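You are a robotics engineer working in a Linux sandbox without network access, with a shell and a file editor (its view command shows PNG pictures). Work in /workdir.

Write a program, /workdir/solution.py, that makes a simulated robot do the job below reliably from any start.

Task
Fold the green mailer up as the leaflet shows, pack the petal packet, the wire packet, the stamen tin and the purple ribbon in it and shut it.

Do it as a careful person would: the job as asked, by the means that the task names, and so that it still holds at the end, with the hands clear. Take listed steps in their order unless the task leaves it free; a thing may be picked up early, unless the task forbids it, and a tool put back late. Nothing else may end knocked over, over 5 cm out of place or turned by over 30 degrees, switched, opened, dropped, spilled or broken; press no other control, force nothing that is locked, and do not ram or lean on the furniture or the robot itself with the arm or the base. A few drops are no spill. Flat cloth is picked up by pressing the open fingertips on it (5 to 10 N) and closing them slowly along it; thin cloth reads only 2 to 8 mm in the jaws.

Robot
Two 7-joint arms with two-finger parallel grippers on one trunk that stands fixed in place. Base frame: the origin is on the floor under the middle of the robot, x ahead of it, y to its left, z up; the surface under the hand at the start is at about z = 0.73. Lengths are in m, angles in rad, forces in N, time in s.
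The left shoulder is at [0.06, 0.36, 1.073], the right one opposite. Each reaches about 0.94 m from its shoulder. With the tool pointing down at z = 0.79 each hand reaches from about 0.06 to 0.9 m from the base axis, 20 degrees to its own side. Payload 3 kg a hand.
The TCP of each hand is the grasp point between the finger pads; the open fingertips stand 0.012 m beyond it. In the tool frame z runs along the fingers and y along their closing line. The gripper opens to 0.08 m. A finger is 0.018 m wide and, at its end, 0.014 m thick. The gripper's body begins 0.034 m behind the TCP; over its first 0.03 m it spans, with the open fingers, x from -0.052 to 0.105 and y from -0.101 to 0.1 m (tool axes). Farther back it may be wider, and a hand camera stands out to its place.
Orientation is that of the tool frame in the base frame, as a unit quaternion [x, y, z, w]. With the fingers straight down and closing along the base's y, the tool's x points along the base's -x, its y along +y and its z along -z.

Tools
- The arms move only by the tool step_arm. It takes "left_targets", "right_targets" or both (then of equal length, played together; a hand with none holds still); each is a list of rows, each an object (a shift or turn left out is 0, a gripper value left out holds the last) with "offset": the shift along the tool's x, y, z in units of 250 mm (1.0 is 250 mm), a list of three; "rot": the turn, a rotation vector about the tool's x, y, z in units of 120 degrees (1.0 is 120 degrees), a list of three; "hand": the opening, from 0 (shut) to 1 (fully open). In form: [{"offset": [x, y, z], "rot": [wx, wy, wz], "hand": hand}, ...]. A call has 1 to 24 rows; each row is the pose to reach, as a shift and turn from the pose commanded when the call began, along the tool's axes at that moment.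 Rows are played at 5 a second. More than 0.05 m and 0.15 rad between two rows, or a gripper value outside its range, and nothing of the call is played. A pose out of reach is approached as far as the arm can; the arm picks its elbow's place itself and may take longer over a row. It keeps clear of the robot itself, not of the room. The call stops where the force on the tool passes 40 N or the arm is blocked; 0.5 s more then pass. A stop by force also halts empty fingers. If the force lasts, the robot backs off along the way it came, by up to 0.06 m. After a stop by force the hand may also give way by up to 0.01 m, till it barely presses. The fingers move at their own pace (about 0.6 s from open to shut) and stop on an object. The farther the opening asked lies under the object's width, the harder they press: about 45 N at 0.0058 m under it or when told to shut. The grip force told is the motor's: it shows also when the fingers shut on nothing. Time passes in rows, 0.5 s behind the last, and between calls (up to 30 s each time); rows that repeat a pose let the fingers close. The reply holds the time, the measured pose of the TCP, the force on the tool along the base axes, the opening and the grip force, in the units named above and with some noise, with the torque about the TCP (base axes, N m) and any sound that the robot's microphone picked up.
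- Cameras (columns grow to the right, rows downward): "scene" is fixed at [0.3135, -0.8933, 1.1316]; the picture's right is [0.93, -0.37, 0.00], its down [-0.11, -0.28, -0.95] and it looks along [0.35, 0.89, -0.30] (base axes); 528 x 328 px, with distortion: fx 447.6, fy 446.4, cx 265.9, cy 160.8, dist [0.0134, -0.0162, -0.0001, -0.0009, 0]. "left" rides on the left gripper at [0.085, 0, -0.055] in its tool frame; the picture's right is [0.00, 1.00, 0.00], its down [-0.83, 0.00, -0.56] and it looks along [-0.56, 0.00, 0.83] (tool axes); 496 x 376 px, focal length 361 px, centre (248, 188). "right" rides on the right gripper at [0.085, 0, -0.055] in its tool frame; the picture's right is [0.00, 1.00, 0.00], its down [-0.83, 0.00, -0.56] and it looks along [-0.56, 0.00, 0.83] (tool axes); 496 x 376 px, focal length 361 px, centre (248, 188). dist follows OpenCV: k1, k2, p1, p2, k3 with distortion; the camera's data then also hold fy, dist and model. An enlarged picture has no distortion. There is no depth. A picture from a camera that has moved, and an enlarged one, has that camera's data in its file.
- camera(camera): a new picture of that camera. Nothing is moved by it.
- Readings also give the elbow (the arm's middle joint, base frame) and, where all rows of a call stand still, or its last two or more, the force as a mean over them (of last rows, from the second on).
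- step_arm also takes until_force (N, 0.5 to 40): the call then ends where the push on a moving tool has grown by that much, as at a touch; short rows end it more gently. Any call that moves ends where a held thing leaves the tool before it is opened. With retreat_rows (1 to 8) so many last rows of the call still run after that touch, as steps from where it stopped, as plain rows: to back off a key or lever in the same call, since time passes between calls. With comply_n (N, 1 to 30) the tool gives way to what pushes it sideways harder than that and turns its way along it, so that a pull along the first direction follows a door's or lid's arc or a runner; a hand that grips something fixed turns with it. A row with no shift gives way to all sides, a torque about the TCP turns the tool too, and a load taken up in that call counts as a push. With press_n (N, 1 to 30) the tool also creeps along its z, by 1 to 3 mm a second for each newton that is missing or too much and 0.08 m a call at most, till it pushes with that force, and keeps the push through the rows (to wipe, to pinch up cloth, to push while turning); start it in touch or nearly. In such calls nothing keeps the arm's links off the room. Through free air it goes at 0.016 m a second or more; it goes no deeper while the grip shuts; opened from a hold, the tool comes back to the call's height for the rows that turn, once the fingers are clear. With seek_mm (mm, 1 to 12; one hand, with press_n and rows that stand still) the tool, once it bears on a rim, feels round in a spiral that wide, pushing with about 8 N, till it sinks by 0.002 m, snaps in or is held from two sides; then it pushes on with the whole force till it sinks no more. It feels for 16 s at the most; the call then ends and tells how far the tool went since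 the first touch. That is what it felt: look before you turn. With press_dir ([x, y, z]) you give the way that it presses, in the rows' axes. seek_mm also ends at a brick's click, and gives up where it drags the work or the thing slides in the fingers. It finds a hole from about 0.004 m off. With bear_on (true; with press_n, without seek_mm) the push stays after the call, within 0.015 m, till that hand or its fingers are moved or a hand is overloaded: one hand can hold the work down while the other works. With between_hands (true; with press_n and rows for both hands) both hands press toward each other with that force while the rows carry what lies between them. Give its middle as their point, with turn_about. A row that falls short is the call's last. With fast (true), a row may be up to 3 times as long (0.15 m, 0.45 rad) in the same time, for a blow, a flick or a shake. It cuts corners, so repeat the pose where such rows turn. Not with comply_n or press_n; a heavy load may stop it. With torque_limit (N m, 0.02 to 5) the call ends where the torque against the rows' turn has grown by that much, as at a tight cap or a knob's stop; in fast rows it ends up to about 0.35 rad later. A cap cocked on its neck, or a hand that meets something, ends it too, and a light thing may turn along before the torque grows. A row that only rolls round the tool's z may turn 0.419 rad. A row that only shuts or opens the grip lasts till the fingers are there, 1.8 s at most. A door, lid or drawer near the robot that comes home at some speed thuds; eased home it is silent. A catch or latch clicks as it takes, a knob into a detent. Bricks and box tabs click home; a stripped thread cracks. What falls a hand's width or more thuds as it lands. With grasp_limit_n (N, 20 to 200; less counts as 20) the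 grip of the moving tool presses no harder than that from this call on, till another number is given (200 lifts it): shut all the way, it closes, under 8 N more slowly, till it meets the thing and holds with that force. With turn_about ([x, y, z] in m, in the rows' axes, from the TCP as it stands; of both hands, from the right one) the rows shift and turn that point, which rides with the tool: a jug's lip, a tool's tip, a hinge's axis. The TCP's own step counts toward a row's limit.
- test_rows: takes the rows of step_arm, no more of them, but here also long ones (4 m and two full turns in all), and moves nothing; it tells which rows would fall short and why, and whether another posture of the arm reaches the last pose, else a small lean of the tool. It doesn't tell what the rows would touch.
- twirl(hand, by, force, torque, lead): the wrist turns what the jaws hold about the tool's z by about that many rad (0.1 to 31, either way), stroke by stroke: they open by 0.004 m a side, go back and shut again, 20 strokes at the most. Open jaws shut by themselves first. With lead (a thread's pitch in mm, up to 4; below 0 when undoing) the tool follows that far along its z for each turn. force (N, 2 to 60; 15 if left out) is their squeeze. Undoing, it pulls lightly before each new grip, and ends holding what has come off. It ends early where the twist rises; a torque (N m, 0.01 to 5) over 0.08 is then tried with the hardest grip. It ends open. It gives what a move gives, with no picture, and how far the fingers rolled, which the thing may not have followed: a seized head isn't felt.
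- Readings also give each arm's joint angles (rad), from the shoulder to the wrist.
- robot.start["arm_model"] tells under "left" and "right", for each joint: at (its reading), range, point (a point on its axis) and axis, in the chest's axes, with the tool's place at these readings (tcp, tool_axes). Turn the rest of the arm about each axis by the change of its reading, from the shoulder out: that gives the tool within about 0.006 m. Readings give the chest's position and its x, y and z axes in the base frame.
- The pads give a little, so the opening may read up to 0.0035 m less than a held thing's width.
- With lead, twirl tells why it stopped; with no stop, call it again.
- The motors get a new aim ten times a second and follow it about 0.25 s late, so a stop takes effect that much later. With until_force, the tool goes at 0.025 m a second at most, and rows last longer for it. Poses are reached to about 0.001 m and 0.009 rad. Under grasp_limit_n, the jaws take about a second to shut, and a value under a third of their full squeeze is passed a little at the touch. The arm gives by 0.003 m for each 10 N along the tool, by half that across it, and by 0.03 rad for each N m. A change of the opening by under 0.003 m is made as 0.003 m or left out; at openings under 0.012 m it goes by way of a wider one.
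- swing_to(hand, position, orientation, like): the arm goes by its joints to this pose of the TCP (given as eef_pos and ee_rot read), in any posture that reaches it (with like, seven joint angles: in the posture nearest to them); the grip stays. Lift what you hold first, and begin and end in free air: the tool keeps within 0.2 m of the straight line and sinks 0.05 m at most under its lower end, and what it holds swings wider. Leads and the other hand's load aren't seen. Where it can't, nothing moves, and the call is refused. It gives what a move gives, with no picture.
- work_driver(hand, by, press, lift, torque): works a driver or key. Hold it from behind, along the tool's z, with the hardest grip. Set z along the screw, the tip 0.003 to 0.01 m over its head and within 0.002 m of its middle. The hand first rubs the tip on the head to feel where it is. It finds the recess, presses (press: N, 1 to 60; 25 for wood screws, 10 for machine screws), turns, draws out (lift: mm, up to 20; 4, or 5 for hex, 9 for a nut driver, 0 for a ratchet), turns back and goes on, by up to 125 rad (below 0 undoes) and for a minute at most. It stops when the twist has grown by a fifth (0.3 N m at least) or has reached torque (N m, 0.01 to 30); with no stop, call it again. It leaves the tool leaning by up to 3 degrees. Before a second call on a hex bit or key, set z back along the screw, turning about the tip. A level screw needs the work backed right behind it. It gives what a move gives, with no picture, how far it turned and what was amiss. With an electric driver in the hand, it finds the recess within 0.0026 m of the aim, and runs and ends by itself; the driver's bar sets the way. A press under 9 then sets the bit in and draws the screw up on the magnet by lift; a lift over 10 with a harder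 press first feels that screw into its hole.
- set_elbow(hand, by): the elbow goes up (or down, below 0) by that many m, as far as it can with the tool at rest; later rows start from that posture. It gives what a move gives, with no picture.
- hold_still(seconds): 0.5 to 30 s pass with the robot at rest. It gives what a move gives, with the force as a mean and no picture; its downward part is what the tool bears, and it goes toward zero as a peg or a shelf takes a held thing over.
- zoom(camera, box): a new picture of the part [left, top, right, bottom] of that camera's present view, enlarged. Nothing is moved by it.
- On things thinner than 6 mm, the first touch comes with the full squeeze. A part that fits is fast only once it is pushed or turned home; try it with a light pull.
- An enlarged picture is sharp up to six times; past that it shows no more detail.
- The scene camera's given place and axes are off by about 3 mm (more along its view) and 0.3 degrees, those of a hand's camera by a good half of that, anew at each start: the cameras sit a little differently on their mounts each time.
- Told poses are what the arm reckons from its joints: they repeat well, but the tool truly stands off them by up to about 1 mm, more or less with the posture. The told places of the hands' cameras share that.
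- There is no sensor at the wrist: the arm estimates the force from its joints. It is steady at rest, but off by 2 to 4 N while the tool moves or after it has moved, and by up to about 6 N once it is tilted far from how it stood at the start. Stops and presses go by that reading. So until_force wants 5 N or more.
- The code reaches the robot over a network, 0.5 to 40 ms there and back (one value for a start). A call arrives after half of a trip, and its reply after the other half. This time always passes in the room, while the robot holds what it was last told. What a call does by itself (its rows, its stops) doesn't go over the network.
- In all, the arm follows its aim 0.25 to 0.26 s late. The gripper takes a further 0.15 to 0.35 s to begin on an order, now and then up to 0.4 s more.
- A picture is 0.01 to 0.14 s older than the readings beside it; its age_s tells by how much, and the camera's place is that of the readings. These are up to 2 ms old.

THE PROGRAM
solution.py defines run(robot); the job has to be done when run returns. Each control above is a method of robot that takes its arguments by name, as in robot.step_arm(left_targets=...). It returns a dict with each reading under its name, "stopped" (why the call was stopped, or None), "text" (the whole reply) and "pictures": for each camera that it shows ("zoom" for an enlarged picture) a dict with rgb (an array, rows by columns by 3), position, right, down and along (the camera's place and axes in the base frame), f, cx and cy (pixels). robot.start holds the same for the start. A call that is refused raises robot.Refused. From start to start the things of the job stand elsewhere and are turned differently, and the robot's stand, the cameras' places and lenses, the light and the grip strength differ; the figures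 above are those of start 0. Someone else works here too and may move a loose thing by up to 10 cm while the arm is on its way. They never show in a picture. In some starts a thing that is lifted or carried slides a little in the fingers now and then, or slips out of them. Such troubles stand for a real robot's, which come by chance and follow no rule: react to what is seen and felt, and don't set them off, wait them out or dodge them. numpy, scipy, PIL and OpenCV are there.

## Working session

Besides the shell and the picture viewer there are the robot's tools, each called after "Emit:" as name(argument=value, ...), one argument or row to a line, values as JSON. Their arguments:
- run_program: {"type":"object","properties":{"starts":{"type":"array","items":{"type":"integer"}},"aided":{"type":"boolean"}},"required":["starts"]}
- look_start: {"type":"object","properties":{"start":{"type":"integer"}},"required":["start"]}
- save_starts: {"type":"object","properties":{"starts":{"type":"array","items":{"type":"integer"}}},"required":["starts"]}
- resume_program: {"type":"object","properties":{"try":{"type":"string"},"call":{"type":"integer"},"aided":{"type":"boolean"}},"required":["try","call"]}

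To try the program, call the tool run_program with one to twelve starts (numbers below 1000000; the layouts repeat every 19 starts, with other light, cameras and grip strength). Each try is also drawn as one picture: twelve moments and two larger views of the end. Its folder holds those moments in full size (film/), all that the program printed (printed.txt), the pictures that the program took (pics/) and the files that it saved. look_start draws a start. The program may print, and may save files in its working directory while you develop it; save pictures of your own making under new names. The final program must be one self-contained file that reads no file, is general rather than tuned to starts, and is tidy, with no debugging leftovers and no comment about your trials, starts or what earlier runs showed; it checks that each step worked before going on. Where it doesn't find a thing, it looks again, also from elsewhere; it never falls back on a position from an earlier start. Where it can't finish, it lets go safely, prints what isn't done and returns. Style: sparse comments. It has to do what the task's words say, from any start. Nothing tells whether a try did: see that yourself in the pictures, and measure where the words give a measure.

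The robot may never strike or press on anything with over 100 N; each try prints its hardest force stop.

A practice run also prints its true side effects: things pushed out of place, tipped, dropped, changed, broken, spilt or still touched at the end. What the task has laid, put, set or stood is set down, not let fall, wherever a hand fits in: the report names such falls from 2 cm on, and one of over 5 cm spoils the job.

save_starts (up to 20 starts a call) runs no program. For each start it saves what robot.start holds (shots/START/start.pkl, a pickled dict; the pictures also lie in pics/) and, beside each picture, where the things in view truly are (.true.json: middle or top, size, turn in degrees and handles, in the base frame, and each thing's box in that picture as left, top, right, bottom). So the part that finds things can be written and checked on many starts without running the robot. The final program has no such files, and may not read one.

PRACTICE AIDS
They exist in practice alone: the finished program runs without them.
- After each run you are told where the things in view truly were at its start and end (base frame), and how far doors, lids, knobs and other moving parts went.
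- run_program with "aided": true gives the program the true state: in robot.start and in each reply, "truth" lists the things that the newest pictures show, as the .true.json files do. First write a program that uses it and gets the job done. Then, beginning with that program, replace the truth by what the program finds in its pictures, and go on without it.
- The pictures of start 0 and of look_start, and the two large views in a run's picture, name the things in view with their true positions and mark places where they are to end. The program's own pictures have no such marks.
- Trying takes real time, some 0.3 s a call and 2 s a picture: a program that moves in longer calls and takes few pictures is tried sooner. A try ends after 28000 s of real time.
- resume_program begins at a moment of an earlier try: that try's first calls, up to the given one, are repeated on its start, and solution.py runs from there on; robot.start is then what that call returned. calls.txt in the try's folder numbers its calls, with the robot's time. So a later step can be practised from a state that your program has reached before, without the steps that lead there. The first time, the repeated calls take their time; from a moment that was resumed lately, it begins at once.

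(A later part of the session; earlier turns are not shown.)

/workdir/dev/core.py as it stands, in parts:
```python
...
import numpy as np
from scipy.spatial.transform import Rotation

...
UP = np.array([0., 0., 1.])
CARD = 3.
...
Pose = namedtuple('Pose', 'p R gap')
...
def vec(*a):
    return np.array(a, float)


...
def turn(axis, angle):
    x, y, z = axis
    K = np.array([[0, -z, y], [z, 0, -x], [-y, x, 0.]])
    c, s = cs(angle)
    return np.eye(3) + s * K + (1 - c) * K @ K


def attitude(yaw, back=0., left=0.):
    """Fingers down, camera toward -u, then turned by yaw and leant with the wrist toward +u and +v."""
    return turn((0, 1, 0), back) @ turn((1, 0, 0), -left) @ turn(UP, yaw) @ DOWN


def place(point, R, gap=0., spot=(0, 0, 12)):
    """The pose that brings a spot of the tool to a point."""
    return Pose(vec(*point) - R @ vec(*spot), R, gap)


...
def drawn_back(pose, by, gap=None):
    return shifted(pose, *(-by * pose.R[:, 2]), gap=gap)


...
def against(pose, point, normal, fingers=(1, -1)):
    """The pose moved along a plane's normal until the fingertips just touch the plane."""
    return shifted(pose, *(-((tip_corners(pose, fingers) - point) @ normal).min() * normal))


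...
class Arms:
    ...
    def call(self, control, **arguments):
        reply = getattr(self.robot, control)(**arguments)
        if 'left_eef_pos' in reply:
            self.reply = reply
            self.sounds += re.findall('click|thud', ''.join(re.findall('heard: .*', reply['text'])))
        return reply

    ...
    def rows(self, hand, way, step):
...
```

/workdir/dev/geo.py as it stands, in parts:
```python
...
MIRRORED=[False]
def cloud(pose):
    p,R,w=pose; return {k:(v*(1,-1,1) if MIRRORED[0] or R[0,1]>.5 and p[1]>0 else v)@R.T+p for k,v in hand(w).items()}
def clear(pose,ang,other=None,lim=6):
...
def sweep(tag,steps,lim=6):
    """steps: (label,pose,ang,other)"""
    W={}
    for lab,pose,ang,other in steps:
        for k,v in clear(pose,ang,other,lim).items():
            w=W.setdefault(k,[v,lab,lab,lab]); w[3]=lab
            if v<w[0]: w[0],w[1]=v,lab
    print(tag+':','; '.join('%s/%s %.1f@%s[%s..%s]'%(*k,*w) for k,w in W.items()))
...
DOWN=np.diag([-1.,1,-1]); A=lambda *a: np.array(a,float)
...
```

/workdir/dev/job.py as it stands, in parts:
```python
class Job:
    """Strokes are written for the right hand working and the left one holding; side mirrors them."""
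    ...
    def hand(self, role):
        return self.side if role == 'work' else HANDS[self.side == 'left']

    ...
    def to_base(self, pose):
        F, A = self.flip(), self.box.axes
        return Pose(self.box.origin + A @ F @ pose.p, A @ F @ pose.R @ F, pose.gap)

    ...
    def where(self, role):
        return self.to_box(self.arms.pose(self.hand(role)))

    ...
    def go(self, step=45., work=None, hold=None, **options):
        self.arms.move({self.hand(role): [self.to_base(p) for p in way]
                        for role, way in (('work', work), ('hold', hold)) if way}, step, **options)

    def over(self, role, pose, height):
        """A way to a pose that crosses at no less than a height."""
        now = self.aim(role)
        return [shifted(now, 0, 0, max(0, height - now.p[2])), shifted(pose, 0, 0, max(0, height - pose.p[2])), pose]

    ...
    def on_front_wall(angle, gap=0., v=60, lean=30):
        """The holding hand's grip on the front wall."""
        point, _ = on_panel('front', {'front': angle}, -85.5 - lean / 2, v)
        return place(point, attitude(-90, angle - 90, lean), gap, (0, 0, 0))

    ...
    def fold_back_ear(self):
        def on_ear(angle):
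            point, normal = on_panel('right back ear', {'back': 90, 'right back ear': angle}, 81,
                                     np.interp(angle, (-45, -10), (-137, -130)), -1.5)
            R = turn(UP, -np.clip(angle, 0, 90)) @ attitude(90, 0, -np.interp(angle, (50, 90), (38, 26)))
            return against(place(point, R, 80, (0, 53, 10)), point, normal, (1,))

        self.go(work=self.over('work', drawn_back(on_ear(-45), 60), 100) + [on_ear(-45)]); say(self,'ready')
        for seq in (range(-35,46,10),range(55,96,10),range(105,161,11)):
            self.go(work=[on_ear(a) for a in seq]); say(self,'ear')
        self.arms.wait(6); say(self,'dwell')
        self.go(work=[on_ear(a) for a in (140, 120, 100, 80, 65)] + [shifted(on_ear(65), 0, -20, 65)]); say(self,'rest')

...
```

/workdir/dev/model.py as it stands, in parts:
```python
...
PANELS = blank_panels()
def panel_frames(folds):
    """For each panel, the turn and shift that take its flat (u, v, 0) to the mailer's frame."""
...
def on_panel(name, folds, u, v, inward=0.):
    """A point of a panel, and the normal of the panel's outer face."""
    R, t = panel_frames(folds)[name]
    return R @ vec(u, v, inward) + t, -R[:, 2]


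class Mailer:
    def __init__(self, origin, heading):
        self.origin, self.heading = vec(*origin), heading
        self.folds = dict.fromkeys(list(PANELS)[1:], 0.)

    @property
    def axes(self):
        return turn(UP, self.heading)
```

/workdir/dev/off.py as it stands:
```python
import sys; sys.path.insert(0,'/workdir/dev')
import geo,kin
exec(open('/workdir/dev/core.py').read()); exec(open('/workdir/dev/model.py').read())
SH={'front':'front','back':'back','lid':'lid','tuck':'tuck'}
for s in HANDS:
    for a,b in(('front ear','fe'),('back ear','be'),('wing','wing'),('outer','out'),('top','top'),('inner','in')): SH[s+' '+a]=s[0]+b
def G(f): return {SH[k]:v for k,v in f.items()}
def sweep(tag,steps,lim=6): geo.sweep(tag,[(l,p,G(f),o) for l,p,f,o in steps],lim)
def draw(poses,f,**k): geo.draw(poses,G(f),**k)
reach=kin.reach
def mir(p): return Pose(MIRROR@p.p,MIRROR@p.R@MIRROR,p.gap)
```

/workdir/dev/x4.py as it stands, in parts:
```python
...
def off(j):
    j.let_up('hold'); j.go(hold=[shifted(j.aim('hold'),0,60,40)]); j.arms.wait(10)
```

View /tmp/s.png

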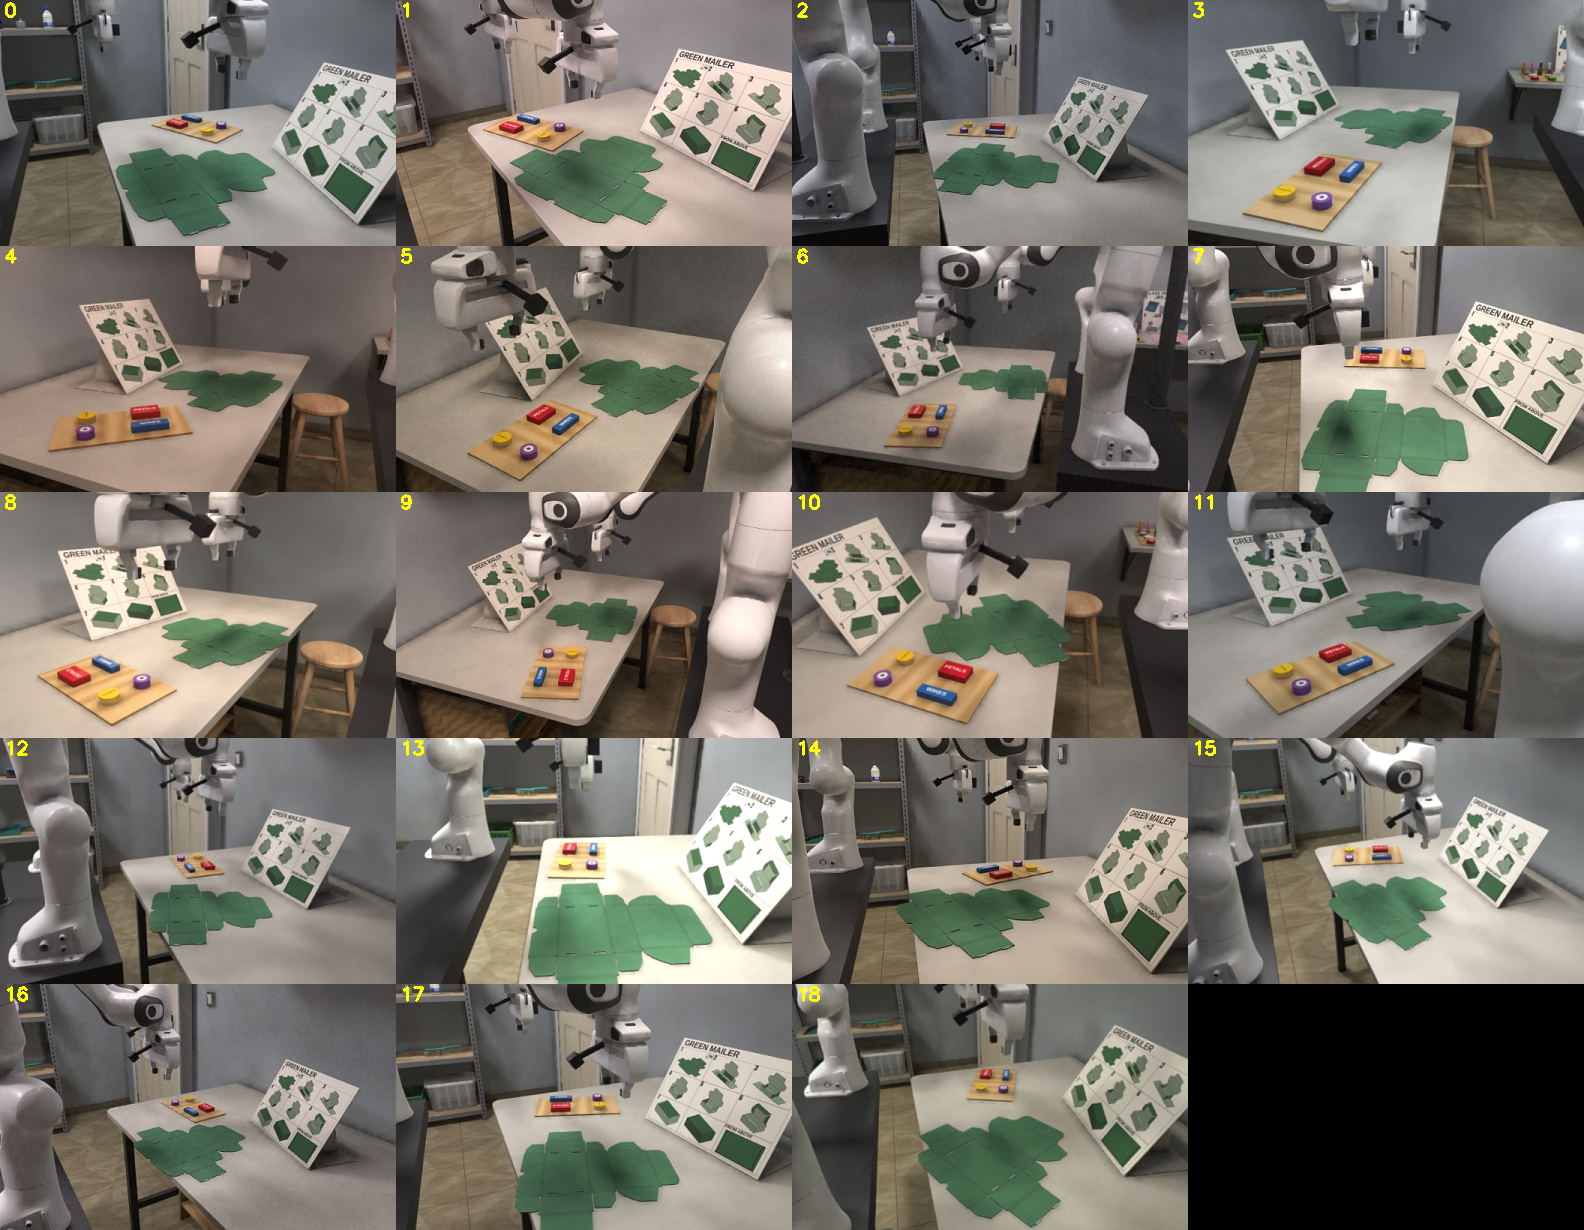

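```bash
cd /workdir; cat > dev/dry.py <<'E'
# dry run of Job strokes: records poses in the mailer frame
exec(open('/workdir/dev/off.py').read())
def say(*a): pass
def zoom_on(*a): pass
exec(open('/workdir/dev/job.py').read())
class Dry(Arms):
    def __init__(s):
        s.aim={'left':Pose(vec(-100,300,250),DOWN,80),'right':Pose(vec(-50,-200,250),DOWN,80)}; s.log=[]; s.sounds=Always(); s.reply={'left_finger_force':0,'right_finger_force':0}
    def pose(s,h): return s.aim[h]._replace(gap=max(3,s.aim[h].gap))
    def force(s,h): return vec(0,0,0)
    def wait(s,t): pass
    def move(s,ways,step=45.,**k):
        plan={h:s.rows(h,w,max(step,20)) for h,w in ways.items()}; n=max(map(len,plan.values()))
        for i in range(n):
            for h,r in plan.items(): s.aim[h]=r[min(i,len(r)-1)]
            s.log.append((dict(s.aim),list(plan)))
class Always(list):
    def __contains__(s,x): return True
def dry():
    j=Job.__new__(Job); j.arms=Dry(); j.box=Mailer((0,0,0),0); j.side='right'; j.press=lambda *a,**k:None; return j
def rec(j,f,*a,**k):
    j.arms.log=[]; f(*a,**k); return j.arms.log
def extent(log):
    best=(-999,)
    for aim,moving in log:
        for h in moving:
            geo.MIRRORED[0]=False
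            for k,X in geo.cloud(aim[h]).items():
                X=X[X[:,2]<270]
                if len(X):
                    e=X[:,0]-.5*X[:,2]; i=e.argmax()
                    if e[i]>best[0]: best=(round(e[i]),k,X[i].round().tolist())
    return best
def pairs(log,n=3):
    out=[(a['left'] if 'left' in m else None,a['right'] if 'right' in m else None) for a,m in log]; return out[::n]+out[-1:]
E
cat > /tmp/c3.py <<'E'
exec(open('/workdir/dev/dry.py').read())
lays={'%d/%d'%(x*100,y*100):(x,y,0) for x in(.44,.47,.5,.53) for y in(-.15,-.2,-.26)}
j=dry(); f=j.box.folds
def T(tag,fn,*a,**k):
    log=rec(j,fn,*a,**k); print(tag,extent(log)); reach('   ',pairs(log,4),lays)
for side in('right','left'):
    j.side=side; j.arms.aim[j.hand('work')]=j.to_base(place((-72,-250,120),attitude(45),80)); j.arms.aim[j.hand('hold')]=j.to_base(place((-72,250,120),attitude(-45),80))
    T('grip '+j.hand('hold'),j.grip_front,88)
    T('back ear',j.fold_back_ear); T('front ear',j.fold_front_ear); T('raise',j.raise_side,220); T('lock',j.lock_side)
    j.arms.aim[j.hand('work')]=j.to_base(place((-72,-250,120),attitude(45),80))
    if side=='left': T('tuck',j.fold_tuck)
    T('wing',j.fold_wing)
    if side=='right': f['tuck']=53; T('close',j.close_lid)
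E
time python3 /tmp/c3.py
```

```text
grip left (5, 'body', [42.0, 100.0, 74.0])
    reach: ok
back ear (220, 'body', [247.0, -168.0, 53.0])
    reach: 44/-15: R!62 |44/-20: R!57 |44/-26: R!36 |47/-15: R!36 |47/-20: R!29 |47/-26: R!11 |50/-15: R!11 |50/-20: R!3 |50/-26: R~0.03 |53/-15: R~0.04 |53/-20: R~0.06 |53/-26: R~0.10
front ear (27, 'tip-', [73.0, -223.0, 93.0])
    reach: 44/-15: R!2 |44/-20: R~0.05 |44/-26: R~0.08 |47/-15: R~0.06 |47/-20: R~0.13 |50/-15: R~0.12
raise (6, 'box', [44.0, -264.0, 75.0])
    reach: ok
lock (4, 'box', [44.0, -115.0, 79.0])
    reach: ok
wing (142, 'body', [197.0, -224.0, 111.0])
    reach: 44/-15: R~0.02 |44/-20: R~0.04 |44/-26: R~0.10 |47/-15: R~0.12 |47/-20: R~0.13
close (81, 'body', [151.0, -223.0, 141.0])
    reach: 44/-15: R~0.00 |44/-20: R!2 |44/-26: R~0.02 |47/-15: R~0.07 |47/-20: R~0.07 |47/-26: R~0.09 |50/-15: R~0.14 |50/-20: R~0.15 |50/-26: R~0.15
grip right (5, 'body', [42.0, -100.0, 74.0])
    reach: 44/-15: R~0.03 |44/-20: R~0.06 |44/-26: R~0.12 |47/-15: R~0.12
back ear (220, 'body', [247.0, 168.0, 53.0])
    reach: 44/-15: L!15 |44/-20: L~0.02 |44/-26: L~0.11 |47/-15: L~0.02 |47/-20: L~0.08 |50/-15: L~0.08 |50/-20: L~0.13 |53/-15: L~0.15
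front ear (27, 'tip+', [73.0, 223.0, 93.0])
    reach: ok
raise (6, 'box', [44.0, 264.0, 75.0])
    reach: ok
lock (4, 'box', [44.0, 71.0, 79.0])
    reach: ok
tuck (101, 'body', [211.0, 90.0, 220.0])
    reach: ok
wing (142, 'body', [197.0, 224.0, 111.0])
    reach: ok
real	0m26.386s
user	0m26.486s
sys	0m0.048s
```

```bash
cd /workdir; cat > /tmp/lf.py <<'E'
import pickle,numpy as np,cv2,json
from scipy.optimize import minimize
P=json.load(open('dev/poses.json'))
def pic(s): return pickle.load(open('shots/%d/start.pkl'%s,'rb'))['pictures']['scene']
A,B=np.meshgrid(np.linspace(.215,-.215,60),np.linspace(.3,0,42))
def rect(p,x,y,h,g):
    c,s=np.cos(np.radians(h)),np.sin(np.radians(h)); n=np.array([c,s,0]); t=np.array([-s,c,0])
    X=np.array([x,y,.73])+A[...,None]*t+B[...,None]*(n*.451+np.array([0,0,.892]))-p['position']
    z=X@p['along']; u=p['f']*(X@p['right'])/z+p['cx']; v=p['f']*(X@p['down'])/z+p['cy']
    return cv2.remap(g,u.astype('f4'),v.astype('f4'),1,borderValue=0)
def feat(p,b):
    r=p['rgb'].astype('f4'); return cv2.GaussianBlur(np.clip((r[...,1]-r[...,0])/(r[...,1]+20),0,.3),(0,0),b)
p=pic(0); h=-10; T=lambda b:rect(p,.945-.0965*np.cos(np.radians(h)),-.286-.0965*np.sin(np.radians(h)),h,feat(p,b))
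out=[]
for s in range(19):
    q=pic(s); bx,by,bh=P[s]
    def cost(a,g,t):
        r=rect(q,a[0]/100,a[1]/100,a[2]*3,g); r=r-r.mean(); t=t-t.mean(); return -(r*t).sum()/np.sqrt((r*r).sum()*(t*t).sum()+1e-9)
    g=feat(q,4); t=T(4)
    c=sorted((cost((x,y,k),g,t),x,y,k) for x in np.arange(27,44,2)+bx*100 for y in np.arange(-26,27,2)+by*100 for k in range(-9,10,3))[:6]
    g=feat(q,1.5); t=T(1.5)
    r=min((minimize(cost,a[1:],(g,t),method='Powell') for a in c),key=lambda r:r.fun); x,y,k=r.x*(10,10,3)
    cb,sb=np.cos(np.radians(bh)),np.sin(np.radians(bh)); mx=bx*1e3+max(276*cb+60*abs(sb),200*cb+133*abs(sb))
    out.append([x,y,k]); print(s,'blank %d,%d,%d maxx %d'%(bx*1e3,by*1e3,bh,mx),'foot %d,%d,%d'%(x,y,k),'ends x %d(L) %d(R)'%(x-210*np.sin(np.radians(k)),x+210*np.sin(np.radians(k))),'ncc %.2f'%-r.fun)
json.dump(out,open('dev/leaflets.json','w'))
E
python3 /tmp/lf.py
```

```text
0 blank 522,-161,3 maxx 801 foot 849,-269,-10 ends x 886(L) 813(R) ncc 1.00
1 blank 545,-167,18 maxx 826 foot 868,-231,-1 ends x 872(L) 864(R) ncc 0.97
2 blank 446,-167,-29 maxx 716 foot 774,-184,0 ends x 774(L) 774(R) ncc 0.99
3 blank 589,-289,-14 maxx 872 foot 940,-259,-4 ends x 957(L) 922(R) ncc 0.91
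4 blank 554,-100,-8 maxx 836 foot 873,-134,0 ends x 871(L) 875(R) ncc 0.86
5 blank 387,-148,-17 maxx 669 foot 697,-84,8 ends x 666(L) 727(R) ncc 0.85
6 blank 364,-178,9 maxx 646 foot 730,-52,-17 ends x 795(L) 665(R) ncc 0.91
7 blank 493,-231,-19 maxx 773 foot 831,-236,17 ends x 769(L) 892(R) ncc 0.98
8 blank 517,-173,-14 maxx 799 foot 863,-155,-11 ends x 905(L) 820(R) ncc 0.91
9 blank 543,-237,7 maxx 825 foot 907,-171,1 ends x 900(L) 913(R) ncc 0.83
10 blank 481,-216,33 maxx 744 foot 850,-148,0 ends x 851(L) 850(R) ncc 0.91
11 blank 580,-258,-34 maxx 841 foot 919,-136,1 ends x 913(L) 924(R) ncc 0.90
12 blank 411,-261,-18 maxx 691 foot 789,-184,2 ends x 781(L) 797(R) ncc 0.97
13 blank 419,-120,0 maxx 696 foot 747,3,0 ends x 747(L) 746(R) ncc 0.99
14 blank 394,-200,15 maxx 676 foot 750,-352,-10 ends x 789(L) 711(R) ncc 0.98
15 blank 495,-224,15 maxx 777 foot 878,-170,-1 ends x 885(L) 871(R) ncc 0.98
16 blank 536,-187,4 maxx 815 foot 882,-329,-14 ends x 934(L) 830(R) ncc 0.98
17 blank 511,-172,-17 maxx 792 foot 895,-173,8 ends x 863(L) 928(R) ncc 0.98
18 blank 427,-242,25 maxx 703 foot 789,-184,-9 ends x 823(L) 754(R) ncc 0.98
```

```bash
cd /workdir; cat > /tmp/c4.py <<'E'
exec(open('/workdir/dev/dry.py').read())
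lays={'%d/%d'%(x*1000,y*100):(x,y,0) for x in(.49,.505) for y in(-.18,-.22,-.26)}
H=Job.on_front_wall(88,3)
def mk(fwd,outs,g0,yaws=((0,90),(0,90))):
    def on_ear(angle):
        point, normal = on_panel('right back ear', {'back': 90, 'right back ear': angle}, 81, np.interp(angle, (-45, -10), (-137, -130)), -1.5)
        R = turn(UP, -np.interp(angle,*yaws)) @ attitude(90, -np.interp(angle,(10,50),(fwd,0)), -np.interp(angle, *outs))
        gap=np.interp(angle,(-30,15),(g0,80))
        return against(place(point, R, gap, (0, gap/2+13, 10)), point, normal, (1,))
    return on_ear
for name,f in (('old',mk(0,((50,90),(38,26)),80)),('a',mk(16,((50,90),(38,26)),10)),('b',mk(16,((35,85,150),(38,20,26)),10)),('c',mk(20,((30,80,150),(38,20,26)),0))):
    A=list(range(-40,161,10))
    print(name,extent([({'right':f(a)},['right']) for a in A]))
    sweep('  ',[(a,f(a),{'front':88,'back':90,'right back ear':a},H) for a in A],8)
    reach('  ',[(None,f(a)) for a in A[::2]],lays)
E
time python3 /tmp/c4.py
```

```text
old (217, 'body', [244.0, -171.0, 53.0])
  : tip+/rbe -1.4@-20[-40..160]; fl+/rbe -1.5@-30[-40..160]; box/rwing -1.1@160[40..160]; box/lid 6.1@160[160..160]; cam/rfe 5.9@160[160..160]
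   reach: 490/-18: R!14 |490/-22: R!8 |490/-26: R~0.01 |505/-18: R~0.00 |505/-22: R~0.01 |505/-26: R~0.04
a (154, 'body', [194.0, -164.0, 80.0])
  : box/rwing -1.5@-30[-40..160]; tip+/rbe -1.5@-40[-40..160]; fl+/rbe -1.5@-20[-40..160]; box/lid 6.1@160[160..160]; cam/rfe 5.9@160[160..160]
   reach: 490/-18: R!14 |490/-22: R!8 |490/-26: R~0.01 |505/-18: R~0.00 |505/-22: R~0.01 |505/-26: R~0.04
b (154, 'body', [194.0, -164.0, 80.0])
  : box/rwing -1.5@-30[-40..160]; tip+/rbe -1.5@-40[-40..160]; fl+/rbe -1.5@-20[-40..160]; box/lid 6.1@160[160..160]; cam/rfe 5.9@160[160..160]
   reach: 490/-18: R~0.08 |490/-22: R~0.06 |490/-26: R~0.06 |505/-18: R~0.11 |505/-22: R~0.10 |505/-26: R~0.09
c (143, 'body', [185.0, -164.0, 86.0])
  : box/rwing -1.5@-40[-40..160]; tip+/rbe -1.5@-40[-40..160]; tip-/rbe 5.6@-30[-40..-30]; fl+/rbe -1.5@-30[-40..160]; box/lid 6.1@160[160..160]; cam/rfe 5.9@160[160..160]
   reach: 490/-18: R~0.08 |490/-22: R~0.06 |490/-26: R~0.06 |505/-18: R~0.11 |505/-22: R~0.10 |505/-26: R~0.09
real	0m5.103s
user	0m5.267s
sys	0m0.032s
```

```bash
cd /workdir; cat > /tmp/c5.py <<'E'
exec(open('/tmp/c4.py').read().split('for name,f')[0])
def show(name,f):
    A=list(range(-40,161,10)); print(name,extent([({'right':f(a)},['right']) for a in A]))
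    rows={}
    for a in A:
        for k,v in geo.clear(f(a),G({'front':88,'back':90,'right back ear':a}),H,9).items():
            if not(k[1]=='rbe' and k[0][:2] in('ti','fl')): rows.setdefault(k,[]).append('%d:%.0f'%(a,v))
    for k,v in rows.items(): print('   ',k,' '.join(v))
show('old',mk(0,((50,90),(38,26)),80))
show('b',mk(16,((35,85,150),(38,20,26)),10))
show('d',mk(20,((-10,20,45,85,150),(41,38,38,23,28)),50))
show('e',mk(24,((-10,20,45,85,150),(40,38,38,23,28)),80))
reach('  ',[(None,mk(20,((-10,20,45,85,150),(41,38,38,23,28)),50)(a)) for a in range(-40,161,10)],lays)
E
python3 /tmp/c5.py
```

```text
old (217, 'body', [244.0, -171.0, 53.0])
    ('box', 'rwing') 40:7 50:7 60:7 70:9 130:8 140:5 150:1 160:-1
    ('box', 'lid') 160:6
    ('cam', 'front') 160:8
    ('cam', 'rfe') 160:6
b (154, 'body', [194.0, -164.0, 80.0])
    ('box', 'rwing') -40:0 -30:-2 -20:-2 -10:-1 0:-2 10:-1 20:1 30:1 40:1 50:2 60:1 70:1 80:2 90:6 100:8 110:8 120:8 130:6 140:4 150:1 160:-1
    ('box', 'lid') 160:6
    ('cam', 'front') 160:8
    ('cam', 'rfe') 160:6
d (163, 'body', [209.0, -165.0, 92.0])
    ('box', 'rwing') -30:8 -20:4 -10:1 0:-1 10:-1 20:-2 30:-1 40:2 50:5 60:4 70:5 80:6 140:7 150:4 160:-1
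    ('box', 'lid') 160:6
    ('cam', 'front') 160:9
    ('cam', 'rfe') 160:5
e (164, 'body', [218.0, -165.0, 107.0])
    ('box', 'rwing') -20:7 -10:2 0:-1 10:-1 20:-1 30:-1 40:1 50:5 60:4 70:5 80:6 140:7 150:4 160:-1
    ('box', 'lid') 160:6
    ('cam', 'front') 160:9
    ('cam', 'rfe') 160:5
   reach: 490/-18: R~0.01 |490/-22: R!3 |490/-26: R!4 |505/-18: R~0.04 |505/-22: R~0.02 |505/-26: R~0.02
```

```bash
cd /workdir; cat > /tmp/c6.py <<'E'
exec(open('/tmp/c5.py').read().split("show('old'")[0])
def mk(gaps,outs,yaws):
    def on_ear(angle):
        point, normal = on_panel('right back ear', {'back': 90, 'right back ear': angle}, 81, np.interp(angle, (-40, -10), (-136, -131)), -1.5)
        R = turn(UP, -np.interp(angle,*yaws)) @ attitude(90, 0, -np.interp(angle, *outs))
        gap=np.interp(angle,*gaps)
        return against(place(point, R, gap, (0, gap/2+13, 10)), point, normal, (1,))
    return on_ear
for n,f in(('f',mk(((-30,0,35),(0,34,80)),((55,90,150),(38,24,28)),((0,90),(0,90)))),
 ('g',mk(((-30,0,30),(0,40,80)),((50,85,150),(39,24,28)),((-10,80),(0,90)))),
 ('h',mk(((-30,0,30),(0,40,80)),((50,85,150),(39,24,28)),((10,100),(0,90))))):
    show(n,f); reach('  ',[(None,f(a)) for a in range(40,161,10)],lays)
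E
python3 /tmp/c6.py
```

```text
f (177, 'body', [204.0, -171.0, 53.0])
    ('box', 'rwing') 0:8 10:8 20:7 30:8 40:7 50:8 60:9 140:8 150:4 160:-1
    ('box', 'lid') 160:5
    ('cam', 'front') 160:8
    ('cam', 'rfe') 160:6
   reach: 490/-18: R!17 |490/-22: R!4 |490/-26: R!4 |505/-18: R!5 |505/-22: R~0.02 |505/-26: R~0.02
g (177, 'body', [204.0, -171.0, 53.0])
    ('cam', 'rin') 50:7
    ('box', 'rwing') 140:8 150:4 160:-1
    ('box', 'lid') 160:5
    ('cam', 'front') 160:8
    ('cam', 'rfe') 160:6
   reach: 490/-18: R!36 |490/-22: R!19 |490/-26: R!5 |505/-18: R!24 |505/-22: R!7 |505/-26: R~0.02
h (177, 'body', [204.0, -171.0, 53.0])
    ('box', 'rwing') 40:6 50:5 60:2 70:2 80:3 90:6 140:8 150:4 160:-1
    ('box', 'lid') 160:5
    ('cam', 'front') 160:8
    ('cam', 'rfe') 160:6
   reach: 490/-18: R~0.01 |490/-22: R!4 |490/-26: R!4 |505/-18: R~0.04 |505/-22: R~0.02 |505/-26: R~0.02
```

```bash
cd /workdir; python3 - <<'E'
s=open('dev/job.py').read()
a=s.index("            point, normal = on_panel('right back ear'"); b=s.index("        self.arms.wait(6); say(self,'dwell')\n        self.go(work=[on_ear(a) for a in (140")
s=s[:a]+'''            point, normal = on_panel('right back ear', {'back': 90, 'right back ear': angle}, 81,
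                                     np.interp(angle, (-40, -10), (-136, -131)), -1.5)
            R = turn(UP, -np.clip(angle, 0, 90)) @ attitude(90, np.interp(angle, (-30, -5), (-8, 0)),
                                                            -np.interp(angle, (53, 88, 150), (38, 23, 28)))
            gap = np.interp(angle, (-30, 0, 35), (0, 34, 80))
            return against(place(point, R, gap, (0, gap / 2 + 13, 10)), point, normal, (1,))

        start = min(self.box.folds['right back ear'], 40) - 14
        self.go(work=self.over('work', drawn_back(on_ear(start), 60), 100) + [on_ear(start)]); say(self,'ready')
        self.go(work=[on_ear(a) for a in np.linspace(start, 160, 21)[1:]], slips=True)
'''+s[b:]
open('dev/job.py','w').write(s)
import pickle
for s in range(19):
    P=pickle.load(open('shots/%d/start.pkl'%s,'rb'))
    print(s,' | '.join('%s %s f%.0f %s %s'%(n[0],p['rgb'].shape[:2],p['f'],p.get('model',''),[round(k,3) for k in p.get('dist',[])]) for n,p in P['pictures'].items()),[round(k,2) for k in P['left_eef_pos']],[round(k,2) for k in P['right_eef_pos']])
print({k:v for k,v in P['pictures']['left'].items() if k!='rgb'})
E
```

```text
0 s (328, 528) f448 radial [np.float64(0.013), np.float64(-0.016), np.float64(-0.0), np.float64(-0.001), np.float64(0.0)] | r (376, 496) f361  [] | l (376, 496) f361  [] [0.44, 0.28, 1.02] [0.64, -0.26, 1.02]
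1 s (328, 528) f448 radial [np.float64(0.013), np.float64(-0.016), np.float64(-0.0), np.float64(-0.001), np.float64(0.0)] | r (376, 496) f361  [] | l (376, 496) f361  [] [0.54, 0.29, 1.0] [0.56, -0.16, 0.98]
2 s (328, 528) f448 radial [np.float64(0.013), np.float64(-0.016), np.float64(-0.0), np.float64(-0.001), np.float64(0.0)] | r (376, 496) f361  [] | l (376, 496) f361  [] [0.55, 0.27, 1.06] [0.51, -0.16, 1.06]
3 s (328, 528) f448 radial [np.float64(0.013), np.float64(-0.016), np.float64(-0.0), np.float64(-0.001), np.float64(0.0)] | r (376, 496) f361  [] | l (376, 496) f361  [] [0.57, 0.28, 1.06] [0.58, -0.26, 0.99]
4 s (328, 528) f448 radial [np.float64(0.013), np.float64(-0.016), np.float64(-0.0), np.float64(-0.001), np.float64(0.0)] | r (376, 496) f361  [] | l (376, 496) f361  [] [0.46, 0.29, 1.03] [0.66, -0.17, 1.0]
5 s (328, 528) f448 radial [np.float64(0.013), np.float64(-0.016), np.float64(-0.0), np.float64(-0.001), np.float64(0.0)] | r (376, 496) f361  [] | l (376, 496) f361  [] [0.5, 0.39, 1.04] [0.62, -0.19, 0.98]
6 s (328, 528) f448 radial [np.float64(0.013), np.float64(-0.016), np.float64(-0.0), np.float64(-0.001), np.float64(0.0)] | r (376, 496) f361  [] | l (376, 496) f361  [] [0.52, 0.34, 1.02] [0.41, -0.06, 1.07]
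7 s (328, 528) f424 radial [np.float64(0.013), np.float64(-0.016), np.float64(-0.0), np.float64(-0.001), np.float64(0.0)] | r (376, 496) f361  [] | l (376, 496) f361  [] [0.59, 0.24, 0.99] [0.48, -0.22, 0.97]
8 s (328, 528) f448 radial [np.float64(0.013), np.float64(-0.016), np.float64(-0.0), np.float64(-0.001), np.float64(0.0)] | r (376, 496) f361  [] | l (376, 496) f361  [] [0.47, 0.28, 1.02] [0.57, -0.18, 0.99]
9 s (328, 528) f448 radial [np.float64(0.013), np.float64(-0.016), np.float64(-0.0), np.float64(-0.001), np.float64(0.0)] | r (376, 496) f361  [] | l (376, 496) f361  [] [0.57, 0.23, 1.05] [0.56, -0.22, 1.02]
10 s (328, 528) f448 radial [np.float64(0.013), np.float64(-0.016), np.float64(-0.0), np.float64(-0.001), np.float64(0.0)] | r (376, 496) f361  [] | l (376, 496) f361  [] [0.52, 0.16, 0.98] [0.51, -0.31, 1.01]
11 s (328, 528) f448 radial [np.float64(0.013), np.float64(-0.016), np.float64(-0.0), np.float64(-0.001), np.float64(0.0)] | r (376, 496) f361  [] | l (376, 496) f361  [] [0.55, 0.26, 1.03] [0.57, -0.22, 0.98]
12 s (328, 528) f448 radial [np.float64(0.013), np.float64(-0.016), np.float64(-0.0), np.float64(-0.001), np.float64(0.0)] | r (376, 496) f361  [] | l (376, 496) f361  [] [0.6, 0.29, 1.02] [0.53, -0.23, 1.05]
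13 s (328, 528) f431 radial [np.float64(0.013), np.float64(-0.016), np.float64(-0.0), np.float64(-0.001), np.float64(0.0)] | r (376, 496) f361  [] | l (376, 496) f361  [] [0.45, 0.28, 0.97] [0.41, -0.06, 1.06]
14 s (328, 528) f448 radial [np.float64(0.013), np.float64(-0.016), np.float64(-0.0), np.float64(-0.001), np.float64(0.0)] | r (376, 496) f361  [] | l (376, 496) f361  [] [0.52, 0.26, 1.0] [0.59, -0.19, 0.97]
15 s (328, 528) f448 radial [np.float64(0.013), np.float64(-0.016), np.float64(-0.0), np.float64(-0.001), np.float64(0.0)] | r (376, 496) f361  [] | l (376, 496) f361  [] [0.55, 0.31, 0.98] [0.63, -0.25, 0.98]
16 s (328, 528) f448 radial [np.float64(0.013), np.float64(-0.016), np.float64(-0.0), np.float64(-0.001), np.float64(0.0)] | r (376, 496) f361  [] | l (376, 496) f361  [] [0.63, 0.2, 1.03] [0.5, -0.16, 1.02]
17 s (328, 528) f434 radial [np.float64(0.013), np.float64(-0.016), np.float64(-0.0), np.float64(-0.001), np.float64(0.0)] | r (376, 496) f361  [] | l (376, 496) f361  [] [0.51, 0.23, 1.03] [0.61, -0.23, 0.97]
18 s (328, 528) f386 radial [np.float64(0.013), np.float64(-0.016), np.float64(-0.0), np.float64(-0.001), np.float64(0.0)] | r (376, 496) f361  [] | l (376, 496) f361  [] [0.52, 0.25, 1.04] [0.5, -0.17, 1.03]
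{'position': array([0.4369, 0.2469, 1.09  ]), 'right': array([-0.0024,  1.    , -0.0019]), 'down': array([0.8277, 0.0031, 0.5611]), 'along': array([ 5.611e-01, -2.000e-04, -8.277e-01]), 'f': 360.7, 'cx': 248.0, 'cy': 188.0, 'age_s': 0.026}
```

```bash
cd /workdir; cat > dev/eyes.py <<'E'
def flat_map():
    """Which panel lies at each mm of the flat blank."""
    index = np.full((600, 600), -1, np.int32)
    for i, panel in enumerate(PANELS.values()):
        cv2.fillPoly(index, [np.round(panel.outline[:, ::-1] + 300).astype(np.int32)], i)
    return index


FLAT = flat_map()


def panel_at(points):
    u, v = np.clip(points[..., :2] + 300.5, 0, 599).astype(int).T
    return FLAT[u, v]


def rim_samples():
    """Points along the panels' edges: panel, place, outward direction and whether the edge is a cut one."""
    samples = []
    for i, panel in enumerate(PANELS.values()):
        for a, b in zip(panel.outline, np.roll(panel.outline, -1, 0)):
            length = np.linalg.norm(b - a)
            out = vec(b[1] - a[1], a[0] - b[0], 0) / length
            out *= np.sign(out[:2] @ (a - panel.outline.mean(0)))
            n = max(1, round(length / 6))
            samples += [(i, vec(*(a + (b - a) * t), 0), out) for t in (np.arange(n) + .5) / n]
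    panel, point, out = map(np.array, zip(*samples))
    return panel, point, out, panel_at(point + 4 * out) < 0


RIM_PANEL, RIM_POINT, RIM_OUT, RIM_CUT = rim_samples()


class View:
    """A picture with its camera; mount is the camera's small shift and turn on its bracket."""

    def __init__(self, picture, mount=None):
        self.told = vec(*picture['position']) * 1e3, np.array([picture[k] for k in ('right', 'down', 'along')])
        self.f, self.centre = picture['f'], vec(picture['cx'], picture['cy']) - .5
        self.mount = np.zeros(6) if mount is None else mount
        rgb = cv2.GaussianBlur(picture['rgb'].astype(np.float32), (0, 0), .7)
        pixels = rgb[::4, ::4].reshape(-1, 3)
        grey = pixels[(pixels.min(1) > np.maximum(60, .72 * pixels.max(1))) & (pixels.max(1) < 250)]
        if len(grey) > 200:
            rgb /= np.median(grey / grey.mean(1, keepdims=True), 0)
        self.rgb = rgb
        red, green, blue = cv2.split(rgb)
        self.tint = green - red
        self.green = np.clip((np.minimum(self.tint, 2 * (green - blue)) / (green + red + 12) - .05) / .07, 0, 1)

    def camera(self):
        position, axes = self.told
        return position + self.mount[:3] @ axes, Rotation.from_rotvec(self.mount[3:] / 573).as_matrix() @ axes

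    def project(self, points):
        position, axes = self.camera()
        d = (points - position) @ axes.T
        return self.f * d[..., :2] / np.maximum(d[..., 2:], 1) + self.centre

    def on_level(self, pixels, z):
        position, axes = self.camera()
        rays = np.insert((pixels - self.centre) / self.f, 2, 1, -1) @ axes
        return position + rays * (z - position[2]) / np.minimum(rays[..., 2:], -1e-3)

    def within(self, pixels, margin=3):
        return ((pixels >= margin) & (pixels < vec(*self.green.shape[::-1]) - 1 - margin)).all(-1)


def sample(image, pixels):
    return ndimage.map_coordinates(image, np.moveaxis(pixels[..., ::-1], -1, 0), order=1, mode='nearest')


class Mailer:
    def __init__(self, origin, heading):
        self.origin, self.heading = vec(*origin), heading
        self.folds = dict.fromkeys(list(PANELS)[1:], 0.)

    @property
    def axes(self):
        return turn(UP, self.heading)

    def frames(self):
        R, t = map(np.array, zip(*panel_frames(self.folds).values()))
        return self.axes @ R, self.origin + t @ self.axes.T

    def outline(self, view):
        """The edge points that show against something not green: panel, flat place, pixel and outward direction."""
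        R, t = self.frames()
        eye, turned = view.camera()[0], R[RIM_PANEL]
        points = np.einsum('nij,nj->ni', turned, RIM_POINT) + t[RIM_PANEL]
        rays = (points - eye) / np.linalg.norm(points - eye, axis=1, keepdims=True)
        facing, out = (rays * turned[:, :, 2]).sum(1), np.einsum('nij,nj->ni', turned, RIM_OUT)
        lift = -np.sign(facing)[:, None] * CARD / 2
        points += lift * turned[:, :, 2]
        across = np.cross(np.cross(turned[:, :, 2], out), rays)
        across *= np.sign((across * out).sum(1, keepdims=True)) / (np.linalg.norm(across, axis=1, keepdims=True) + 1e-9)
        hidden, backed = np.zeros((2, len(points)), bool)
        for i in range(len(R)):
            a = (eye - t[i]) @ R[i]
            for probe, flags, depth in ((points - across, hidden, 1), (points + 4 * across, backed, 9)):
                b = (probe - t[i]) @ R[i]
                s = a[2] / (a[2] - b[:, 2] + 1e-9)
                flags |= (s > 0) & (s < depth) & (panel_at(a + s[:, None] * (b - a)) == i) & (RIM_PANEL != i)
        pixels = view.project(points)
        brown = RIM_CUT & ((out * rays).sum(1) < -.55)
        keep = ~hidden & (~backed | brown) & (abs(facing) > .1) & view.within(pixels, 6)
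        normals = (view.project(points + across) - pixels)[keep]
        return (RIM_PANEL[keep], (RIM_POINT + lift * UP)[keep], pixels[keep],
                normals / np.linalg.norm(normals, axis=1, keepdims=True))

    def agreement(self, views):
        """For each panel, how many edge points should show and how many of them do."""
        due, seen = np.zeros((2, len(PANELS)))
        for view in views:
            panel, _, pixels, normals = self.outline(view)
            hit = ~np.isnan(nearest_edge(view, pixels, normals, 2.5))
            due += np.bincount(panel, minlength=len(PANELS))
            seen += np.bincount(panel, hit, len(PANELS))
        return due, seen

    def search(self, views, reach, swing):
        """Moves the model to where most of it lies on green."""
        R, t = self.frames()
        inner = (RIM_POINT - 7 * RIM_OUT)[::4]
        points = np.einsum('nij,nj->ni', R[RIM_PANEL[::4]], inner) + t[RIM_PANEL[::4]] - self.origin
        images = [cv2.GaussianBlur(view.green, (0, 0), 3) for view in views]
        best = vec(0, 0, 0)
        for reach, swing, step in ((reach, swing, 14), (15, 6, 3)):
            steps = np.arange(-reach, reach + 1, step)
            shifts = np.stack(np.meshgrid(steps + best[0], steps + best[1], [0]), -1).reshape(-1, 1, 3)
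            scores = []
            for angle in np.arange(-swing, swing + 1, step * .4) + best[2]:
                score = 0
                for view, image in zip(views, images):
                    pixels = view.project(self.origin + shifts + points @ turn(UP, angle).T)
                    score += np.where(view.within(pixels), sample(image, pixels), .6).sum(1)
                scores.append((score.max(), *shifts[score.argmax(), 0, :2], angle))
            best = vec(*max(scores)[1:])
        self.origin, self.heading = self.origin + (*best[:2], 0), self.heading + best[2]

    def scan(self, views, name, angles):
        """Tries a fold at each of these angles and keeps the best; the present one wins a tie."""
        expected, scores = self.folds[name], []
        for angle in angles:
            self.folds[name] = angle
            due, seen = self.agreement(views)
            scores.append(seen.sum() - .35 * due.sum() - .02 * abs(angle - expected))
        self.folds[name] = angles[int(np.argmax(ndimage.gaussian_filter1d(scores, .6)))]

    def fit(self, views, free=(), mounts=()):
        """Least squares on the edges, over the pose, the free folds and the given cameras' mounts."""
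        first = np.r_[self.origin[:2], self.heading, [self.folds[name] for name in free], np.ravel(mounts)]
        centre, slack = first.copy(), np.full(len(first), 4.)
        centre[3 + len(free):], slack[3 + len(free):] = 0, .3

        def adopt(x):
            self.origin, self.heading = vec(*x[:2], self.origin[2]), x[2]
            self.folds.update(zip(free, x[3:]))
            for mount, values in zip(mounts, x[3 + len(free):].reshape(-1, 6)):
                mount[:] = values

        def misses(x):
            adopt(x)
            R, t = self.frames()
            return np.concatenate([
                ((view.project(np.einsum('nij,nj->ni', R[panel], flat) + t[panel]) - edges) * normals).sum(1)
                for view, panel, flat, edges, normals in matches])

        x = first
        for reach in (10, 8, 6, 4, 3, 3):
            matches = []
            for view in views:
                panel, flat, pixels, normals = self.outline(view)
                offset = nearest_edge(view, pixels, normals, reach)
                ok = ~np.isnan(offset)
                matches.append((view, panel[ok], flat[ok], (pixels + offset[:, None] * normals)[ok], normals[ok]))
            miss = misses(x)
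            slopes = np.array([misses(x + .01 * e) - miss for e in np.eye(len(x))]).T * 100
            weights = 1 / (1 + (miss / (.35 * reach)) ** 2)
            x = x - np.linalg.solve(slopes.T * weights @ slopes + np.diag(1 / slack ** 2),
                                    slopes.T * weights @ miss + (x - centre) / slack ** 2)
            adopt(x)


def nearest_edge(view, pixels, normals, reach):
    """How far out along each normal the green ends, or nan."""
    steps = np.arange(-reach - 2, reach + 2.1, .5)
    line = pixels[:, None] + steps[:, None] * normals[:, None]
    green, tint = sample(view.green, line), sample(view.tint, line)
    fall = tint[:, 2:-6] - tint[:, 6:-2]
    peak = (fall >= np.roll(fall, 1, 1)) & (fall >= np.roll(fall, -1, 1)) & (green[:, :-8] - green[:, 8:] > .5)
    peak[:, [0, -1]] = False
    best = np.where(peak, abs(steps[4:-4]), 99).argmin(1).clip(1, fall.shape[1] - 2)
    rows = np.arange(len(best))
    a, b, c = (fall[rows, best + k] for k in (-1, 0, 1))
    return np.where(peak.any(1), steps[best + 4] + .25 * (a - c) / np.minimum(a - 2 * b + c, -1e-3), np.nan)


E
python3 - <<'E'
s=open('/workdir/dev/model.py').read()
s=s[:s.index('class Mailer')]
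open('/workdir/dev/model.py','w').write(s)
s=open('/workdir/dev/core.py').read()
s=s.replace("from scipy.spatial.transform","from scipy import ndimage\nfrom scipy.spatial.transform")
open('/workdir/dev/core.py','w').write(s)
E
sed -i 's#dev/model.py dev/job.py#dev/model.py dev/eyes.py dev/job.py#' dev/b
sed -i "s#exec(open('/workdir/dev/model.py').read())#exec(open('/workdir/dev/model.py').read()); exec(open('/workdir/dev/eyes.py').read())#" dev/off.py
cat > /tmp/v1.py <<'E'
exec(open('/workdir/dev/off.py').read())
import pickle,json,time
P=json.load(open('/workdir/dev/poses.json'))
for s in range(19):
    pics=pickle.load(open('/workdir/shots/%d/start.pkl'%s,'rb'))['pictures']
    V={n:View(p) for n,p in pics.items()}; t0=time.time()
    m=Mailer((480,-180,730),0); m.search(list(V.values()),210,50); t1=time.time()
    tr=vec(P[s][0]*1e3,P[s][1]*1e3,P[s][2]); err=lambda:(vec(*m.origin[:2],m.heading)-tr).round(1)
    e0=err(); m.fit([V['scene']]); e1=err(); d1,s1=m.agreement([V['scene']]); m.fit([V['right']]); d,se=m.agreement([V['right']])
    print(s,e0,'scene',e1,'%d/%d'%(s1.sum(),d1.sum()),'right',err(),'%d/%d'%(se.sum(),d.sum()),'%.1f %.1f s'%(t1-t0,time.time()-t1))
E
python3 /tmp/v1.py
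```

```text
0 [-0.1  1.1  0.3] scene [-0.8 -2.5  0. ] 266/277 right [0.9 2.5 0.3] 109/112 1.3 0.1 s
1 [-1.3  4.4 -0. ] scene [-1.9  4.9  0.2] 263/277 right [ 0.9 -1.  -0. ] 161/174 1.3 0.1 s
2 [ 0.1  1.1 -0.2] scene [ 3.5 -1.8 -0.4] 265/278 right [-2.1 -0.9 -0.2] 117/157 1.2 0.1 s
3 [-3.8 -5.1  0.7] scene [ 0.3 -6.7  0.2] 260/278 right [-2.6 -1.2  0.1] 184/186 1.2 0.1 s
4 [ 1.  -7.2  1.2] scene [  3.5 -21.7  -0.4] 260/280 right [ 0.1 -3.  -0.1] 123/125 1.2 0.1 s
5 [-5.9  2.7 -0.2] scene [-6.4  4.2 -0.3] 257/276 right [ 1.5  2.4 -0.4] 54/59 1.2 0.1 s
6 [-1.2  4.  -1. ] scene [-2.2 13.5  0.3] 265/281 right [1.2 0.  0.1] 147/147 1.3 0.1 s
7 [-2.1  3.  -0. ] scene [-1.7  6.7  0. ] 243/252 right [-0.5  0.3  0. ] 192/193 1.2 0.1 s
8 [-0.1 -0.8 -0. ] scene [-0.8 -0.9  0.3] 256/279 right [-1.3  0.  -0.3] 150/153 1.2 0.1 s
9 [ 1.3 -1.1 -0.2] scene [12.8 -9.3  0.3] 273/278 right [-0.7 -0.   0.1] 165/168 1.3 0.1 s
10 [-1.9  0.  -0.9] scene [2.4 1.4 0.2] 257/279 right [-1.1 -0.6  0.1] 123/124 1.2 0.1 s
11 [ 0.2 -2.2  0.6] scene [ 13.1 -13.6  -0. ] 253/278 right [0.6 2.4 0.2] 170/173 1.2 0.1 s
12 [ 1.8  6.1 -0.3] scene [ 5.6 12.  -0.1] 274/279 right [-0.4  1.9  0.2] 131/131 1.2 0.1 s
13 [-1.7  2.3 -0.4] scene [-1.6  1.3 -0. ] 238/243 right [-1.   1.6  0. ] 169/171 1.2 0.1 s
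14 [ 1.1  2.  -0.6] scene [2.4 0.9 0.2] 263/280 right [-1.  -2.7  0.1] 79/79 1.2 0.1 s
15 [-1.8 -2.3  0. ] scene [-2.6 -7.9  0. ] 260/275 right [-0.9 -0.9  0.2] 101/120 1.2 0.1 s
16 [-0.4  2.2 -0.4] scene [-3.9 -5.7  0.2] 257/275 right [ 0.8  0.7 -0.1] 202/204 1.2 0.1 s
17 [-0.4  3.9  0.1] scene [-1.4  7.3  0.2] 246/253 right [-0.3  2.   0.3] 121/123 1.3 0.1 s
18 [-4.   0.9  0. ] scene [-1.4 -0.3  0.3] 261/271 right [-1.2 -1.5  0.2] 132/134 1.2 0.1 s
```

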